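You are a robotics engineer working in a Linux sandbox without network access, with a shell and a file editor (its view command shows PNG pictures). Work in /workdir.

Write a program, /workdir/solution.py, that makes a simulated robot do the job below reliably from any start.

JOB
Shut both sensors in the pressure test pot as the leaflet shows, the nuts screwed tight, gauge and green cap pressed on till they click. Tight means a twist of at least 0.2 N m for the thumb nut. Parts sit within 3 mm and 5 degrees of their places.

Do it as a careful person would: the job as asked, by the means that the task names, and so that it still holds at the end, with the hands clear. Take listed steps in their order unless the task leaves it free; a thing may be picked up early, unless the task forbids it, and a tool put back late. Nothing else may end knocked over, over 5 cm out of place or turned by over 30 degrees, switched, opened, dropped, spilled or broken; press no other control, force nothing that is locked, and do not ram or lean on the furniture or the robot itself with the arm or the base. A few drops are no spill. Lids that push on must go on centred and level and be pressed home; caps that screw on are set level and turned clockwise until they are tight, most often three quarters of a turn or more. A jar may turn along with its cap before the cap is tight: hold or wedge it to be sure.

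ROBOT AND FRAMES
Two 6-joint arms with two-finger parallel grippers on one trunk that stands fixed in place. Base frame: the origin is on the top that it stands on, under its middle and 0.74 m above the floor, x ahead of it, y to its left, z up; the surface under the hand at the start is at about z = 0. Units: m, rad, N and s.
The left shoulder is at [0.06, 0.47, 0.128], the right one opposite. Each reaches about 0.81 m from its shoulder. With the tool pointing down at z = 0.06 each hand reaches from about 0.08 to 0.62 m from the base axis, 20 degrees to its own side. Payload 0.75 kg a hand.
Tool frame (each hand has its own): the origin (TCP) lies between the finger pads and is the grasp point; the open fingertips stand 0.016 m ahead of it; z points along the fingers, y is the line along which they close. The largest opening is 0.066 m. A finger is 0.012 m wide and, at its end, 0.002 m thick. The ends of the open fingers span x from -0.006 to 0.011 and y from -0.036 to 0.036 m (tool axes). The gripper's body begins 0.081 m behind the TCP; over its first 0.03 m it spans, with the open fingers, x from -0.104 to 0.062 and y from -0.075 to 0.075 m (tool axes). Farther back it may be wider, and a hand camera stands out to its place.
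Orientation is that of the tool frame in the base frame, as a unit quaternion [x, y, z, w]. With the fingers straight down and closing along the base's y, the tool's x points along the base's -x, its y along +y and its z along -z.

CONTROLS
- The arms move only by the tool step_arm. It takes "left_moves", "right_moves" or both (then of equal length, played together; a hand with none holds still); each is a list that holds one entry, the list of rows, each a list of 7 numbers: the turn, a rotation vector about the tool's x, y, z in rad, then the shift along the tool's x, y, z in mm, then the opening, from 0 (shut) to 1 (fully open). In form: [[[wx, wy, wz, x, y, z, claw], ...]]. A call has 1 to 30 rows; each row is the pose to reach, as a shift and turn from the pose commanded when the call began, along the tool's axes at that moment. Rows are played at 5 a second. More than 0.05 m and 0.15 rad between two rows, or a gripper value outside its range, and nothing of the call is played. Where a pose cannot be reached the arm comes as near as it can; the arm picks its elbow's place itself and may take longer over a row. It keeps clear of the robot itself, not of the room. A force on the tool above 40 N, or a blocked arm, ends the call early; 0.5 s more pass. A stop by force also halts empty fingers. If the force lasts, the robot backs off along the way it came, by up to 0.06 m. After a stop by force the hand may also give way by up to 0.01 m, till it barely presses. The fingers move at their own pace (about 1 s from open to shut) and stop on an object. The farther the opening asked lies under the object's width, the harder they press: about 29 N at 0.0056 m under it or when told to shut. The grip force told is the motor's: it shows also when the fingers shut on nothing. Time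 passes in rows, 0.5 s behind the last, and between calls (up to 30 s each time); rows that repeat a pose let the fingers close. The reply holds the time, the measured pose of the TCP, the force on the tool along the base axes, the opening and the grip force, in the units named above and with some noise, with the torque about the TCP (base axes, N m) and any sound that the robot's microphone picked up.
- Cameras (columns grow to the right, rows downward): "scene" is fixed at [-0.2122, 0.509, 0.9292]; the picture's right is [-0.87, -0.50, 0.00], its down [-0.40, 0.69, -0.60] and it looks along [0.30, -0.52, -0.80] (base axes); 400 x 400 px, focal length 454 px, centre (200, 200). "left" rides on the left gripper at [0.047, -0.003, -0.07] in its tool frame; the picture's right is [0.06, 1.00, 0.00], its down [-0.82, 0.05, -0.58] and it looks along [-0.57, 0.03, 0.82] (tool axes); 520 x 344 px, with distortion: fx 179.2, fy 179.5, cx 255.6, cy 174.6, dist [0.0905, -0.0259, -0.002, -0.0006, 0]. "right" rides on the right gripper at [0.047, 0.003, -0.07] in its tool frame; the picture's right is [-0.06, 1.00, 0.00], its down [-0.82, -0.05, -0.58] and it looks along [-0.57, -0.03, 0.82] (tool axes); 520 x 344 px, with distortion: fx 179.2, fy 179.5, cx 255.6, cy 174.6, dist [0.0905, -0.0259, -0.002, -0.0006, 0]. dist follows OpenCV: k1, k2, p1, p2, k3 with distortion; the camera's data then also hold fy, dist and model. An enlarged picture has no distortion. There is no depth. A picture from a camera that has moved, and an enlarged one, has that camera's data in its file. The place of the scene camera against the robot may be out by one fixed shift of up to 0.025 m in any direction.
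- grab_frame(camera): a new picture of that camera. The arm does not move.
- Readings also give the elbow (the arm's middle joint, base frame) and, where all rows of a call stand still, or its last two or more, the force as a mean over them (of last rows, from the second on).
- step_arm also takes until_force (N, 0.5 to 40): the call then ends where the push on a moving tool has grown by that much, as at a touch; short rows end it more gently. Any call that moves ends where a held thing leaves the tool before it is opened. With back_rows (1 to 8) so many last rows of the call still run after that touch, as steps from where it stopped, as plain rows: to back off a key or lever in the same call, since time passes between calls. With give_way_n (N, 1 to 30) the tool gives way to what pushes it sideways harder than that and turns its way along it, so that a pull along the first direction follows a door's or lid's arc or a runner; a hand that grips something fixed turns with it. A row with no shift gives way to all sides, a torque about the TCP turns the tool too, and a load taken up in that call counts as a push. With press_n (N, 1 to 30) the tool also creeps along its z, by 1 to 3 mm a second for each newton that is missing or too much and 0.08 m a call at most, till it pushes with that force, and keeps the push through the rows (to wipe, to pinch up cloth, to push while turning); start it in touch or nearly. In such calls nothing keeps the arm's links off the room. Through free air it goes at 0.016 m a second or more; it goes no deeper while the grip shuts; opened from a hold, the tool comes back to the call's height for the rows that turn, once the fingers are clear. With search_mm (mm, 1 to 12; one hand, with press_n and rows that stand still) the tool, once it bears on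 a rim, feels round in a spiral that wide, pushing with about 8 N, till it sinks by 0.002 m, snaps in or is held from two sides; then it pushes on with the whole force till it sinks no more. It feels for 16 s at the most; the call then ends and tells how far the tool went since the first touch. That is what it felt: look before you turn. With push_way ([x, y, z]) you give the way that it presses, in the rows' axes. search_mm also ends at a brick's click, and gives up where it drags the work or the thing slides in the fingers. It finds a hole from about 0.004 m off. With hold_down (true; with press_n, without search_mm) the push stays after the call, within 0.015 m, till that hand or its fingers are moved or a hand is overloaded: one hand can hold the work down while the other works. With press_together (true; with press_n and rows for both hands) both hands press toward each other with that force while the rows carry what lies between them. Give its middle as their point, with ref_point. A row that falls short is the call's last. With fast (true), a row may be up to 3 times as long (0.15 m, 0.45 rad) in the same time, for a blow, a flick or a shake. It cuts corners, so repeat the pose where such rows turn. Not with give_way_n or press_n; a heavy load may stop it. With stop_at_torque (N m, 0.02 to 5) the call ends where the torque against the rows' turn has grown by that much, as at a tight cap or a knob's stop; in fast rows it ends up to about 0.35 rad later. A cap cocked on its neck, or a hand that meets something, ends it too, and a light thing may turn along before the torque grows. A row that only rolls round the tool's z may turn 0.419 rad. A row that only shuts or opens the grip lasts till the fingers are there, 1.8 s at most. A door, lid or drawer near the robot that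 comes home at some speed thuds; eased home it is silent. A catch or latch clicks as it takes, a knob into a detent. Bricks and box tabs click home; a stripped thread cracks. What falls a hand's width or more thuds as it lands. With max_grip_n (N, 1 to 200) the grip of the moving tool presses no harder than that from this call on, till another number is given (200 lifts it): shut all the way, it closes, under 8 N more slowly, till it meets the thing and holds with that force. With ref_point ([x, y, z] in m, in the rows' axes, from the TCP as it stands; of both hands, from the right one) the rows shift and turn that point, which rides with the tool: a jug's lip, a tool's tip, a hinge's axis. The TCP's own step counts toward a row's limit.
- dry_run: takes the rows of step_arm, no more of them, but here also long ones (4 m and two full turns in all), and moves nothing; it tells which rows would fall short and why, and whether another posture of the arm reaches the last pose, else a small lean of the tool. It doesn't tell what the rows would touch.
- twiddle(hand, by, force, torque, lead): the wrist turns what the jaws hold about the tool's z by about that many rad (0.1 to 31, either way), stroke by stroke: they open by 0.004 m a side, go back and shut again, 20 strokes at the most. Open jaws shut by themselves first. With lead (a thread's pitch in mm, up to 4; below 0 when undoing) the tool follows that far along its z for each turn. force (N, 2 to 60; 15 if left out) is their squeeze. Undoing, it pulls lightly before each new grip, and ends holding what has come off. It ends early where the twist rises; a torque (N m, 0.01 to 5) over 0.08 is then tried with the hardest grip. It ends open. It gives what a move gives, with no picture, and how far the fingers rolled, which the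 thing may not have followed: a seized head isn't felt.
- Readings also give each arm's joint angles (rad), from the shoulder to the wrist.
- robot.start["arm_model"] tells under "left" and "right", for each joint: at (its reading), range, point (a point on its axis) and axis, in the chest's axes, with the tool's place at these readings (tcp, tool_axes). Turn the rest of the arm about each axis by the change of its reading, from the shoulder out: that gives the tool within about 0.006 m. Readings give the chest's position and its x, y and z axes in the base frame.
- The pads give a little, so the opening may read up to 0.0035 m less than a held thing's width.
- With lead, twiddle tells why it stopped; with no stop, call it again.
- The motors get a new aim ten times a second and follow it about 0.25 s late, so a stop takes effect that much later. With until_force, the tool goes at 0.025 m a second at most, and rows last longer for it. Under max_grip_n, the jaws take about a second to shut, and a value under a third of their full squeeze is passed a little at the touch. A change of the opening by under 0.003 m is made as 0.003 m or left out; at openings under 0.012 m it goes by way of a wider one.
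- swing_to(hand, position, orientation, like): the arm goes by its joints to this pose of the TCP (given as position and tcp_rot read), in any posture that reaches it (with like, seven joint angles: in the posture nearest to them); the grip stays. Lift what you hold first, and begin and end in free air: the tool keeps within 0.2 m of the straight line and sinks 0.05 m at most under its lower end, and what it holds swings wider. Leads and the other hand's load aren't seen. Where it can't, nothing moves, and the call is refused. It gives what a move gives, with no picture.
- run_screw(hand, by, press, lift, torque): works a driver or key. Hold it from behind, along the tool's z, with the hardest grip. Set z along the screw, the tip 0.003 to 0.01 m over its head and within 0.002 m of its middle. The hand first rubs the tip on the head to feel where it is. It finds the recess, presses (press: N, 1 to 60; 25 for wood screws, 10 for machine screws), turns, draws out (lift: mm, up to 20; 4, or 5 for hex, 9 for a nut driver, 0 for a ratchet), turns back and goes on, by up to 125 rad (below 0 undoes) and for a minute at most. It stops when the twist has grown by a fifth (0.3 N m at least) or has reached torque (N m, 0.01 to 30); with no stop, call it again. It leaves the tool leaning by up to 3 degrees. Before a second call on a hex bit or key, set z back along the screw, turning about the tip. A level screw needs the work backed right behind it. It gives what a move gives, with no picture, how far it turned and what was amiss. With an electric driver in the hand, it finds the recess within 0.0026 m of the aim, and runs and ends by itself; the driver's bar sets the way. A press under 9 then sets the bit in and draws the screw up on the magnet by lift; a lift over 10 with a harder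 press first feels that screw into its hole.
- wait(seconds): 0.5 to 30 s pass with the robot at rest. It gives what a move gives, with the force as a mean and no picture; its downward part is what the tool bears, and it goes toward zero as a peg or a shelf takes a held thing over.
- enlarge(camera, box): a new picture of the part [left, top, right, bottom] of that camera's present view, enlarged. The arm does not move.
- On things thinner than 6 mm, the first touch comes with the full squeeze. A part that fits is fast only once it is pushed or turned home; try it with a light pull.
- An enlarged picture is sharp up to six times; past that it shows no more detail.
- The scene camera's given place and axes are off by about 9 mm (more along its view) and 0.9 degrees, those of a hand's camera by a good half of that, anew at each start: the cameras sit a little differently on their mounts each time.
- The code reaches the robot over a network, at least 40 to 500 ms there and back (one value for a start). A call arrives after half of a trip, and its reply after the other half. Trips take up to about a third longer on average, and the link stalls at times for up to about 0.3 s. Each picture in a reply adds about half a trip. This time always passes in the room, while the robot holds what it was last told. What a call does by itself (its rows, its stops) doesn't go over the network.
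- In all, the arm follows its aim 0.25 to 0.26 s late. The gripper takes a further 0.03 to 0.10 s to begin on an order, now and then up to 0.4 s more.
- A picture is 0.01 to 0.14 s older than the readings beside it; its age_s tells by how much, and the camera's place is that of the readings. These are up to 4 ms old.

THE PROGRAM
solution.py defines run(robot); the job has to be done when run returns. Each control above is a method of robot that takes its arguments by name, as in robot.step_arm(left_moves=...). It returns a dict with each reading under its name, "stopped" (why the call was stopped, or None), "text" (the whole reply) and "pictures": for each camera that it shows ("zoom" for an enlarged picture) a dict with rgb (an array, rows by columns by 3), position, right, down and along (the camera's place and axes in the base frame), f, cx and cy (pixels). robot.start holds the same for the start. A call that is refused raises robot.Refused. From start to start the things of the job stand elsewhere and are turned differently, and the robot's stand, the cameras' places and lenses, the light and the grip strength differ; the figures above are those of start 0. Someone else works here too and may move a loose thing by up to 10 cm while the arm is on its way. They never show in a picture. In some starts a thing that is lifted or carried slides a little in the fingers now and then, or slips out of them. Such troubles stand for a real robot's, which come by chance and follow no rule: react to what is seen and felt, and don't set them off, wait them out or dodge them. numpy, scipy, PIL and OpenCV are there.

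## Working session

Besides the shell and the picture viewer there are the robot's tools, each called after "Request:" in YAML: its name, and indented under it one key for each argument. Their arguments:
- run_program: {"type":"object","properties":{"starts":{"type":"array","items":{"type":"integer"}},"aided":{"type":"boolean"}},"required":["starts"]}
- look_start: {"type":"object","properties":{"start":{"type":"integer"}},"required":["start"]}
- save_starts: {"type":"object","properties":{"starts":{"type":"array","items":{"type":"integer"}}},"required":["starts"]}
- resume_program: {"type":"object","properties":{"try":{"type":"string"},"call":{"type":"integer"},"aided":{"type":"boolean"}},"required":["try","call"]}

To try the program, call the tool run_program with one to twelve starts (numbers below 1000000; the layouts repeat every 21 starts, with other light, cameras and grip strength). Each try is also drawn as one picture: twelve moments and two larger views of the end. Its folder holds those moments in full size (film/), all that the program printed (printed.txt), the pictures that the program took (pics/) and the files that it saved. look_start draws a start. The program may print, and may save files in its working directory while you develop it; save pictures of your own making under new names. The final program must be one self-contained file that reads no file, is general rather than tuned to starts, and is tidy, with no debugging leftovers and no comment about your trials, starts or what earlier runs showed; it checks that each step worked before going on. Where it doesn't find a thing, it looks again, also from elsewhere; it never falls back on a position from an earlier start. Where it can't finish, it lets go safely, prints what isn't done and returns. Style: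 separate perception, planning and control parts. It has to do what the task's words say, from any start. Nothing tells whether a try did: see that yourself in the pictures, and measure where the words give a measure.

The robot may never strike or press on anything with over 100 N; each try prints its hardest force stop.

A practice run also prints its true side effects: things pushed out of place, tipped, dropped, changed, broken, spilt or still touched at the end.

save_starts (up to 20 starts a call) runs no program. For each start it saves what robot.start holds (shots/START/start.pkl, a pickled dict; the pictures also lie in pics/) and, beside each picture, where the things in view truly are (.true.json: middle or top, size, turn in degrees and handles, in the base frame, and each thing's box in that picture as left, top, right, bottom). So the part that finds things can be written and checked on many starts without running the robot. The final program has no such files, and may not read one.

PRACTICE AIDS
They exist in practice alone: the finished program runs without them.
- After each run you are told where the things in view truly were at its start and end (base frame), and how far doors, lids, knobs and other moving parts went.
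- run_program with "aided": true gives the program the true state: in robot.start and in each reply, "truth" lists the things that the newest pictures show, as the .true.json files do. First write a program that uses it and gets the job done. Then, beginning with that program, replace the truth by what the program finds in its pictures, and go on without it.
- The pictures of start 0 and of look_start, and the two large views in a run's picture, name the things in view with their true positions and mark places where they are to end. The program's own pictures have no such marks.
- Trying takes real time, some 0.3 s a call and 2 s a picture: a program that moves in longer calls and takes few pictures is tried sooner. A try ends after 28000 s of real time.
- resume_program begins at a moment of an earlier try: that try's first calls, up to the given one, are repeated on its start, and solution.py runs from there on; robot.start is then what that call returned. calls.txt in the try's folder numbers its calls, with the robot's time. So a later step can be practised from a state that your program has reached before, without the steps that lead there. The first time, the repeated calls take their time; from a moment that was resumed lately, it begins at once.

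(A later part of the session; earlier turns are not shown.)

```bash
cd /workdir && wc -l src/*.py && cat mk.sh
```

```text
   314 src/a_geometry.py
   100 src/b_parts.py
   536 src/c_perception.py
   439 src/d_finder.py
   335 src/e_planning.py
   215 src/f_control.py
   574 src/g_job.py
  2513 total
#!/bin/bash
# mk.sh experiment.py : builds solution.py = src + dev harness + experiment
cd /workdir; cat src/*.py dev_head.py dev_tail.py $1 > solution.py; python3 -c "import solution"
```

```bash
cd /workdir && cat src/g_job.py
```

```text
# ======================================================================
# The job: the leaflet's steps, each one checked before the next.
# ======================================================================

class Job:
    TRIES = 6
    NUT_OPENING = 42.0
    TWIST = 0.33
    # What a hand looks at on its side of the table: the spot, and its distance, elevation and swing.
    OUTLOOKS = [((150, 230, 0), 340, 72, 0), ((200, 200, 0), 330, 60, -45), ((120, 200, 0), 330, 80, 50),
                ((200, 0, 30), 330, 55, 0)]
    SPOTS = list(itertools.product((20, 160, 300), (-400, -260, -110, 110, 260, 400)))

    def __init__(self, robot):
        self.robot, self.belief = robot, Belief(robot.start)
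        self.eyes = Eyes(robot, self.belief)
        self.arms = {}
        self.arms.update({hand: Arm(robot, self.belief, hand, self.arms) for hand in HANDS})
        self.homes = dict(self.belief.joints)
        self.finder, self.origins, self.places, self.clicked = None, {}, {}, set()
        self.steps = [('make room round the base', self.make_room, 'base')]
        self.steps += [('put in the ' + name, self.place, name) for name in list(SEATS)[:7]]
        for name in NUTS:
            self.steps += [('put on ' + name, self.place, name), ('run down ' + name, self.run_down, name)]
        self.steps += [('tighten ' + name, self.tighten, name) for name in NUTS * 2]
        self.steps += [('press on the ' + name, self.place, name) for name in ('gauge', 'cap')]

    def do(self):
        self.get_bearings()
        while self.steps:
            self.attempt(*self.steps[0][1:])
            self.steps.pop(0)

    def attempt(self, step, name):
        for tries in range(self.TRIES):
            try:
                if tries:
                    self.recover(name, tries - 1)
                return step(name)
            except (Trouble, self.robot.Refused) as trouble:
                print('Trouble:', trouble)
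        raise Trouble('all tries with the %s have failed' % name)

    # ---- looking

    def visit(self, hand, target, *choices, reserved=(), **more):
        """Moves a hand to where its camera sees the target; tells whether there is such a place."""
        q = Room(self.belief, hand, reserved=reserved).viewpoint(np.array(target, float), *choices, **more)
        if q is not None:
            self.arms[hand].go(q)
            self.arms[hand].set_opening(OPEN)
        return q is not None

    def get_bearings(self):
        """Surveys the table; if the pictures do not agree with each other, anew and with the other hand first."""
        for tries, needed in enumerate((0.7, 0.7, 0.6, 0.4)):
            try:
                return self.survey(HANDS[::(-1) ** tries], needed)
            except (Trouble, self.robot.Refused) as trouble:
                print('Trouble:', trouble)
        raise Trouble('the table cannot be surveyed')

    def survey(self, hands, needed):
        """Finds all parts, and with them the errors of the arms and cameras."""
        self.belief.forget()
        for hand, arm in self.arms.items():
            arm.anchor()
            self.eyes.measure_fingers(hand)
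        self.finder, views = Finder(self.belief, self.eyes), []
        for hand in hands:
            side = 1 if hand == 'left' else -1
            for target, distance, elevation, swing in self.OUTLOOKS:
                if self.visit(hand, np.multiply(target, (1, side, 1)), [distance, distance + 40], [elevation],
                              turns=[side * swing]):
                    views.append(self.eyes.view(hand))
                    self.finder.take_stock(views[-1])
                    if len(views) in (2, 4, 6):
                        self.finder.review(views)
        if self.finder.review(views) < needed:
            raise Trouble('the pictures of the table do not agree')
        views.append(self.eyes.view('scene'))
        self.finder.take_stock(views[-1], [])
        self.finder.place_leaflet(views)
        self.eyes.denied.clear()
        self.search(STOCK)
        self.belief.clutter.append((self.belief.where('lower seal'), SEAL_REST))

    def look_down(self, spot, variant):
        """A whole picture of the table round a spot, or None."""
        hand = min(HANDS[::1 if spot[1] > 0 else -1], key=lambda hand: len(self.belief.carried_by(hand)))
        turns = np.roll((0, 35, -35, 70, -70), -variant)
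        there = self.visit(hand, (*spot, 0), (270, 310, 360), (85, 75, 62), turns=turns)
        return self.eyes.view(hand) if there else None

    def search(self, names, near=(150, 0)):
        """Looks over the table, beginning near a spot, until each of these parts has been seen twice."""
        belief = self.belief
        spots = sorted(self.SPOTS, key=lambda spot: length(np.subtract(spot, near)))
        for look in range(len(spots) + 8):
            missing = self.finder.missing(names)
            if not missing or not spots:
                break
            guessed = [name for name in missing if name in belief.parts]
            spot = belief.where(guessed[look % len(guessed)])[:2, 3] if guessed and look % 3 < 2 else spots.pop(0)
            view = self.look_down(spot, look)
            if view:
                self.finder.take_stock(view, names)
        lost = [name for name in names if name not in belief.parts]
        if lost:
            raise Trouble('the %s is not to be found' % ', '.join(lost))

    def locate(self, name, variant):
        """Finds a part that may have fallen, however it lies, beginning where it was last."""
        self.belief.parts.pop(name, None)
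        near, examined = self.belief.where(name)[:2, 3], []
        for look, spot in enumerate(sorted([near, *self.SPOTS], key=lambda spot: length(spot - near))):
            view = self.look_down(spot, variant + look)
            for lead in self.finder.leads(view, name) if view else []:
                if all(length(lead - other) > 20 for other in examined):
                    examined.append(lead)
                    if self.examine(name, lead):
                        return
        raise Trouble('the %s is not to be found' % name)

    def examine(self, name, point):
        """Looks closely at a point from several sides, and tells whether the part is there."""
        radius, views = SHAPES[kind_of(name)].radius, []
        near, far = HANDS[::1 if point[1] > 0 else -1]
        for hand, turns in ((near, (75, 60, 90, 45)), (near, (0, 20, -20)), (near, (-75, -60, -90, -45)),
                            (far, (0, 20, -20, 40, -40))):
            if not self.belief.carried_by(hand) and self.visit(
                    hand, point, radius + np.array([170, 200, 240, 290]), (50, 60, 42, 70), turns=turns):
                views.append(self.eyes.view(hand, point + (1.3 * radius + 12) * np.vstack([np.eye(3), -np.eye(3)])))
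                self.finder.fit_known(views[-1])
        return len(views) >= 2 and self.finder.identify(name, views, point)

    def make_way(self, worker, work=()):
        """Parks the other hand where it sees the pot from the side and is clear of the worker at these poses."""
        belief, hand = self.belief, other_than(worker)
        postures = [q for q in (belief.joints_for(worker, T) for T in work) if q is not None]
        reserved = [body for q in postures for body in belief.arm_bodies(worker, q)]
        if not self.visit(hand, apply(belief.where('base'), (0, 0, 70)), (300, 340, 400, 470), (33, 42, 55),
                          reserved=reserved):
            self.arms[hand].go(self.homes[hand])

    def sees(self, *names, first=HANDS[0]):
        """Looks with both hands' cameras, then closer at each part that is amiss. Tells whether all were seen."""
        hands = first, other_than(first)
        seen = self.eyes.look(hands[0], *names) | self.eyes.look(hands[1], *names)
        return all(name in seen or len(names) > 1 and any(name in self.eyes.look(hand, name) for hand in hands)
                   for name in names)

    def loose_parts(self):
        return [name for name in STOCK if name in self.belief.parts and self.belief.parents[name] is None]

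    # ---- taking a part

    def refind(self, name):
        """Makes sure of this part, and of the loose parts that pictures have denied."""
        doubtful = [other for other in self.loose_parts() if other in self.eyes.denied]
        for other in doubtful:
            self.finder.distrust(other)
        self.search(sorted({name, *doubtful}, key=STOCK.index), self.belief.where(name)[:2, 3])

    def make_room(self, name):
        """Draws the empty base by a rod away from the robot's mast, if no hand would fit in at the inlet."""
        belief = self.belief
        self.refind(name)
        T = belief.where(name)
        short = min(35.0, 126 - length(apply(T, INLET)[:2]))
        place = pose(short * unit(T[:3, 3] * (1, 1, 0))) @ T
        plan = plan_transfer(belief, name, place, ON_TABLE) if short > 8 and has_room(belief, name, place, 10) else None
        if plan is None:
            return
        arm = self.grip(name, plan, ON_TABLE)
        belief.attach(name, None)
        drawn = place @ inverse(T)
        arm.glide(drawn @ arm.tool, 2.0, free=False)
        arm.relax()
        self.release(arm, name, drawn @ self.origins[name], None)
        if not self.sees(name, first=arm.hand):
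            raise Trouble('the %s is not where it was drawn' % name)

    def fetch(self, name):
        """Picks the part up with the hand that can place it; if none can, it is first set down where one can."""
        belief, seat = self.belief, SEATS[name]
        self.refind(name)
        place = belief.where('base') @ seat.place
        choices = [(relayed, daring) for daring in (0.0, 3.0, 7.0) for relayed in (False, True)]
        for relayed, daring in sorted(choices) if kind_of(name) in UNSTEADY else choices:
            if relayed:
                relay = plan_relay(belief, name, place, seat, daring)
                if relay is None:
                    continue
                self.set_aside(self.pick(name, relay, ON_TABLE), name)
            plan = plan_transfer(belief, name, place, seat, daring=daring)
            if plan is not None:
                self.places[name] = seat.place @ inverse(place) @ plan[2]
                return self.pick(name, plan, seat)
        raise Trouble('no hand can bring the %s to its place' % name)

    def grip(self, name, plan, seat):
        """Shuts the fingers on a part as planned, and gives the arm that holds it."""
        belief, handling, (hand, grasp, place) = self.belief, HANDLING[kind_of(name)], plan
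        arm = self.arms[hand]
        self.make_way(hand, [shift(z=height) @ T @ grasp for T, heights in (
            (belief.where(name), (0, 60)), (place, (0, seat.rise))) for height in heights])
        way = way_back(arm.chain, belief.where(name) @ grasp)
        arm.go(arm.joints_for(pose(handling.headroom * way) @ belief.where(name) @ grasp, afresh=True))
        arm.set_opening(handling.opening)
        for height in (26, 0):
            if name not in self.eyes.look(hand, name):
                raise Trouble('the %s is not where it was' % name)
            T = pose(height * way) @ belief.where(name) @ grasp
            arm.glide(pose(8 * way) @ T)
            arm.settle(T, 1.0 if height == 0 else 3.0, way)
        arm.set_opening(0.0, max_grip_n=200)
        if not -4.5 < arm.width - handling.width < 2.5:
            raise Trouble('the fingers missed the %s' % name)
        self.origins[name] = belief.where(name)
        belief.attach(name, hand)
        aside = apply(belief.mean[name] @ grasp, FINGERTIP)[1]
        belief.mean[name] = shift(y=-aside) @ belief.mean[name]
        belief.loosen(name, spread(2, 0.7))
        return arm

    def pick(self, name, plan, seat):
        arm = self.grip(name, plan, seat)
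        for step in way_out(self.belief, name):
            arm.glide(pose(step) @ arm.tool, min(10.0, length(step) / 3))
        if not self.holds(arm, name):
            raise Trouble('the %s is not in the hand' % name)
        return arm

    def holds(self, arm, name):
        if arm.width < max(1.0, HANDLING[kind_of(name)].width - 5):
            return False
        if name in self.eyes.look(arm.hand, name):
            return True
        self.belief.loosen(name, spread(10, 3))
        return self.sees(name, first=other_than(arm.hand))

    # ---- placing a part

    def aim(self, name, place, height):
        """The tool's pose with the held part this high over its place."""
        return self.belief.where('base') @ shift(z=height) @ place @ inverse(self.belief.mean[name])

    def offset(self, name):
        """Where the part is against its place."""
        return self.belief.between('base', name)[:3, 3] - SEATS[name].place[:3, 3]

    def inspect(self, arm, name):
        """Measures the held part against the pot."""
        self.belief.loosen(name, spread(0.3, 0.15))
        if not self.sees(name, 'base', first=arm.hand):
            raise Trouble('the %s is not seen over the pot' % name)

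    def place(self, name):
        """Brings a part from where it is to its place in the pot."""
        seat = SEATS[name]
        if self.is_lodged(name):
            self.tamp(name)
        if self.is_seated(name) and not seat.clicks or name in self.clicked and self.is_in_pot(name):
            return
        if self.belief.parents[name] not in HANDS:
            self.fetch(name)
        arm = self.arms[self.belief.parents[name]]
        place = self.carry_over(arm, name)
        arm.settle(self.aim(name, place, self.offset(name)[2]), 1.5)
        arm.glide(self.aim(name, place, seat.rim + (12 if name == 'lower seal' else 7)), 7.0)
        if name == 'lower seal':
            self.hook_on(arm, name, place)
        else:
            self.insert(arm, name, place)
        if seat.clicks:
            self.press_home(arm, name, place)
        self.release(arm, name, shift(z=seat.rest) @ place)
        if not self.sees(name, 'base', first=arm.hand):
            raise Trouble('the %s is not seen in its place' % name)
        if self.is_lodged(name):
            self.tamp(name)
        if not self.is_seated(name):
            raise Trouble('the %s is not in its place' % name)

    def carry_over(self, arm, name):
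        """Carries the held part over its place, minding how it has slid in the fingers. Gives its pose to be."""
        belief, seat = self.belief, SEATS[name]
        for there in (False, True):
            planned = belief.where('base') @ self.places.setdefault(name, seat.place)
            place = plan_placing(belief, name, planned, seat)
            if place is None and kind_of(name) not in UNSTEADY:
                self.set_aside(arm, name)
                raise Trouble('the %s has to be gripped anew' % name)
            turned = place is not None and not np.allclose(place, planned)
            if turned:
                self.places[name] = inverse(belief.where('base')) @ place
                self.make_way(arm.hand, [self.aim(name, self.places[name], height) for height in (0, seat.rise)])
            if turned or not there:
                arm.go(arm.joints_for(self.aim(name, self.places[name], seat.rise), afresh=True))
                self.inspect(arm, name)
        return self.places[name]

    def set_aside(self, arm, name):
        """Sets the held part down outside the pot: on a free spot of the table, or else where it was taken."""
        belief, seat = self.belief, SEATS[name]
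        place = plan_parking(belief, name, belief.where('base') @ seat.place, seat)
        place = self.origins[name] if place is None else place
        self.make_way(arm.hand, [shift(z=height) @ place @ inverse(belief.mean[name]) for height in (0, 60)])
        arm.go(arm.joints_for(shift(z=30) @ place @ inverse(belief.mean[name]), afresh=True))
        if not self.holds(arm, name):
            raise Trouble('the %s is not in the hand' % name)
        T = place @ inverse(belief.mean[name])
        arm.glide(shift(z=12) @ T, 5.0)
        arm.settle(shift(z=5) @ T, 2.0)
        arm.glide(T, 2.0, free=False)
        self.release(arm, name, place, None)
        self.eyes.look(arm.hand, name)

    def is_in_pot(self, name):
        return name in self.belief.parts and self.belief.parents[name] == 'base'

    def is_seated(self, name):
        if not self.is_in_pot(name):
            return False
        offset, tilt = self.offset(name), tilt_of(self.belief.between('base', name))
        tilt_allowed = 3.0 if name in ('lower seal', 'barrel', 'lid') else 4.5 if name != 'cap' else 8.0
        return length(offset[:2]) < 2.5 and offset[2] < SEATS[name].rest + 2.5 and tilt < tilt_allowed * DEG

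    def is_lodged(self, name):
        """Whether a seal sits askew on its seat."""
        return ('seal' in name and self.is_in_pot(name) and not self.is_seated(name)
                and length(self.offset(name)[:2]) < 4.5 and self.offset(name)[2] < 10.5)

    def tamp(self, name):
        """Presses a lodged seal down with the shut fingertips."""
        belief, seat = self.belief, SEATS[name]
        plan = plan_tamping(belief, name) or plan_tamping(belief, name, 3.0)
        if plan is None:
            raise Trouble('no hand can press the %s down' % name)
        arm, spot = self.arms[plan[0]], plan[1]
        self.make_way(arm.hand, [belief.where('base') @ shift(z=height) @ spot for height in (0, seat.rise)])
        arm.go(arm.joints_for(belief.where('base') @ shift(z=seat.rise) @ spot, afresh=True))
        arm.set_opening(0.0, max_grip_n=15)
        self.sees('base', first=arm.hand)
        arm.glide(belief.where('base') @ shift(z=28) @ spot, 7.0)
        self.sees('base', first=arm.hand)
        arm.settle(belief.where('base') @ shift(z=20) @ spot, 0.8)
        arm.glide(belief.where('base') @ spot, 2.5, free=False)
        arm.push(belief.where('base') @ spot, 6, FINGERTIP)
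        arm.relax()
        arm.glide(shift(z=40) @ arm.tool, free=False)
        belief.put(name, seat.place, spread(2, 1.5), 'base')
        if not self.sees(name, 'base', first=arm.hand):
            raise Trouble('the %s is not seen in its place' % name)

    def hook_on(self, arm, name, place):
        """A finger does not fit between ring and boss, so the far side is hooked on and the near side let fall."""
        drop, grasp = SEATS[name].drop, inverse(self.belief.mean[name])
        near = unit(apply(place @ grasp, FINGERTIP) * (1, 1, 0))
        hooked = place @ SEATS[name].tipping(grasp)
        arm.settle(self.aim(name, hooked, 23), 1.0)
        self.inspect(arm, name)
        arm.settle(self.aim(name, hooked, 21), 0.8)
        arm.glide(self.aim(name, hooked, drop + 3), 3.0, free=False)
        arm.glide(self.aim(name, pose(0.8 * near) @ hooked, drop), 2.0, free=False)

    def insert(self, arm, name, place):
        """Pecks in a widening spiral until the part goes past the rim of its seat, then lowers it without force."""
        seat, bias = SEATS[name], np.zeros(3)
        depth, levels = min(seat.rim - seat.drop, 3.5), [seat.rim]
        for peck in range(24):
            reach = 0.4 * np.sqrt(max(0, peck - 3))
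            aside = reach * compass(2.4 * peck)
            sought = pose(aside) @ place @ turn(z=reach / 150 * np.sin(1.7 * peck))
            if peck % 2 == 0:
                if peck:
                    arm.glide(shift(z=6) @ arm.tool, free=False)
                self.inspect(arm, name)
                arm.settle(self.aim(name, sought, seat.rim + 3), 1.0)
            arm.approach(self.aim(name, pose(bias) @ sought, seat.rim + 0.5), 4.0, free=False)
            offset = self.offset(name)
            if offset[2] < max(seat.rim, np.median(levels)) - 0.55 * depth or length(offset[:2]) < seat.centred:
                break
            levels.append(offset[2])
            bias -= 0.3 * (offset - aside) * (1, 1, 0)
        else:
            raise Trouble('the %s does not go in' % name)
        if self.offset(name)[2] > seat.drop + 1:
            arm.glide(self.aim(name, sought, seat.drop - 0.5), 3.0, free=False)
        self.inspect(arm, name)
        if self.offset(name)[2] > seat.drop + 2.5:
            raise Trouble('the %s is not down' % name)

    def press_home(self, arm, name, place):
        """Presses harder and harder, easing off in between, until the part clicks."""
        arm.heard = ''
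        for force in (8, 13, 17, 20, 8, 22, 8, 24):
            clicked = 'snap' in arm.heard or 'click' in arm.heard
            arm.push(self.aim(name, place, max(0.0, self.offset(name)[2] - 2)), 12 if clicked else force,
                     self.belief.mean[name][:3, 3])
            if clicked:
                break
        arm.relax()
        if 'snap' not in arm.heard and 'click' not in arm.heard:
            raise Trouble('the %s did not click' % name)
        self.clicked.add(name)

    def release(self, arm, name, place, parent='base'):
        arm.set_opening(HANDLING[kind_of(name)].loose)
        self.belief.put(name, place, spread(2, 1.5) if parent else sliding(place, 3, 3, 0.4), parent)
        arm.glide(shift(z=HANDLING[kind_of(name)].headroom - 15) @ arm.tool, free=False)

    # ---- screwing the nuts down

    def gap_under(self, name):
        return self.belief.between('lid', name)[2, 3] - LID_TOP

    def on_nut(self, hand, name, roll=None):
        """The tool's pose upright on the nut, with the wrist at this roll."""
        belief = self.belief
        T = pose(belief.where(name)[:3, 3], belief.where('base')[:3, :3]) @ shift(z=4.5 + FINGERTIP[2]) @ DOWN
        if roll is None:
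            return T
        q = belief.joints_for(hand, T)
        if q is None:
            raise Trouble('the %s hand cannot reach the %s' % (hand, name))
        return belief.tool_at(hand, belief.chains[hand].rolled(q, roll))

    def take_station(self, name):
        """Brings the hand that can turn the nut farthest in one stroke over it. Gives its arm and that span."""
        belief = self.belief
        options = []
        for hand in HANDS:
            room = Room(belief, hand, ignore=(name, other_than(hand)))
            low, high, strain = room.sweep(self.on_nut(hand, name), self.NUT_OPENING, 35)
            if high - low > 0.8 and strain < np.inf:
                options.append((high - low - strain - length(belief.between(name, hand)[:2, 3]) / 250, hand, low, high))
        if not options:
            raise Trouble('no hand can turn the %s' % name)
        _, hand, low, high = max(options)
        arm = self.arms[hand]
        self.make_way(hand, [self.on_nut(hand, name, roll) for roll in np.linspace(low, high, 8)])
        arm.go(arm.joints_for(shift(z=35) @ self.on_nut(hand, name, low), afresh=True))
        arm.set_opening(self.NUT_OPENING)
        if not self.sees(name, 'base', first=hand):
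            raise Trouble('the %s is not on its rod' % name)
        arm.glide(shift(z=8) @ self.on_nut(hand, name, low))
        return arm, low, high

    def stroke(self, arm, name, low, angle, pace, **limits):
        """Winds the wrist back, grips the nut and turns it clockwise. Tells whether the twist stopped that."""
        belief = self.belief
        if arm.wound > low + 0.05:
            arm.roll(low - arm.wound)
        arm.settle(self.on_nut(arm.hand, name, low), 1.2)
        arm.opening = 0.0
        arm.roll(angle, pace, **limits)
        stop, turned, width = arm.stop, arm.wound - low, arm.width
        arm.set_opening(self.NUT_OPENING)
        if not 19 < width < 27:
            raise Trouble('the fingers missed the %s' % name)
        belief.mean[name] = shift(z=-min(turned / (2 * np.pi), max(0.0, self.gap_under(name)))) @ belief.mean[name]
        belief.loosen(name, spread(0.2, (0.1, 0.1, 0.2)))
        belief.loosen('base', spread((0, 0, 1), (1, 1, 0)))
        if 'base' not in self.eyes.look(other_than(arm.hand), 'base', name):
            self.eyes.look(arm.hand, 'base', name)
        return 'torque' in stop or 'twist' in stop

    def run_down(self, name):
        """Stops short of the lid: one nut that bears on it alone would lever it up."""
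        if not self.is_in_pot(name):
            self.place(name)
        arm, low, high = self.take_station(name)
        for _ in range(int(50 / (high - low))):
            if self.gap_under(name) < 1.2:
                return arm.glide(shift(z=35) @ arm.tool, free=False)
            angle = min(high - low, 2 * np.pi * (self.gap_under(name) - 0.8))
            self.stroke(arm, name, low, angle, 0.41, stop_at_torque=0.15, max_grip_n=12)
        raise Trouble('the %s does not run down' % name)

    def tighten(self, name):
        if not self.is_in_pot(name):
            self.run_down(name)
        arm, low, high = self.take_station(name)
        angle = min(high - low, 2.7)
        for _ in range(int(20 / angle)):
            stalled = self.stroke(arm, name, low, angle, 0.15, stop_at_torque=self.TWIST, max_grip_n=200)
            if stalled and self.gap_under(name) < 1.0:
                return arm.glide(shift(z=35) @ arm.tool, free=False)
        raise Trouble('the %s does not get tight' % name)

    # ---- when something has gone wrong

    def back_off(self, arm, name=None):
        """Lifts a hand straight out of the work; a part that it no longer holds is forgotten."""
        belief = self.belief
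        arm.relax()
        for held in belief.carried_by(arm.hand):
            if not self.holds(arm, held):
                belief.attach(held, None)
                del belief.parts[held]
        if not belief.carried_by(arm.hand) and arm.opening < 1:
            arm.set_opening(HANDLING[kind_of(name)].loose if name else OPEN)
        for _ in range(8):
            if Room(belief, arm.hand).gaps(arm.joints, arm.width).min() > 10 and belief.where(arm.hand)[2, 3] > 60:
                break
            arm.glide(pose(25 * way_back(arm.chain, arm.tool)) @ arm.tool, free=False)

    def recover(self, name, variant):
        """Gets the hands clear and finds out where the pot and the part are now."""
        belief = self.belief
        for arm in self.arms.values():
            self.back_off(arm, name)
        if name == 'base' or 'base' in self.eyes.denied:
            self.find_pot()
        if name == 'base' or name in belief.parts and belief.parents[name] in HANDS:
            return
        if name in self.places and not self.is_in_pot(name) and length(self.offset(name)[:2]) < 15:
            belief.put(name, shift(z=SEATS[name].rest) @ self.places[name], spread(3, 2), 'base')
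        if not (self.is_in_pot(name) and self.beholds(name)):
            self.locate(name, variant)
            if length(self.offset(name)[:2]) < 6 and self.offset(name)[2] < SEATS[name].rim + 6:
                belief.attach(name, 'base')

    def beholds(self, name):
        """Whether a part of the pot is seen, from where the hands are or from elsewhere."""
        if self.sees(name, 'base'):
            return True
        for hand, elevation in itertools.product(HANDS, (70, 40)):
            if not self.belief.carried_by(hand) and self.visit(
                    hand, self.belief.where(name)[:3, 3], (240, 290, 340), (elevation, elevation + 10)):
                if name in self.eyes.look(hand, name, 'base'):
                    return True
        return False

    def find_pot(self):
        """Seeks the pot anew if it is not where it was; what is in it goes along."""
        belief = self.belief
        if self.beholds('base'):
            return
        T = belief.where('base')
        contents = {name: belief.parts.pop(name) for name in belief.carried_by('base')}
        del belief.parts['base']
        try:
            self.search(['base'], T[:2, 3])
        finally:
            belief.parts.update(contents)
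            if 'base' not in belief.parts:
                belief.put('base', T, spread((0.2, 0.2, 5), (8, 8, 0.4)))

    def retire(self):
        """Sets down what a hand still holds, and takes the hands away."""
        belief = self.belief
        for hand, arm in self.arms.items():
            try:
                self.back_off(arm)
                for name in belief.carried_by(hand):
                    self.set_aside(arm, name)
                arm.go(self.homes[hand])
            except Exception as trouble:
                print('Trouble:', trouble)


def run(robot):
    job = Job(robot)
    try:
        job.do()
    except Exception as trouble:
        print('Giving up:', trouble)
    job.retire()
    print('Not done: ' + ', '.join(step[0] for step in job.steps) if job.steps else 'The pot is shut.')
```

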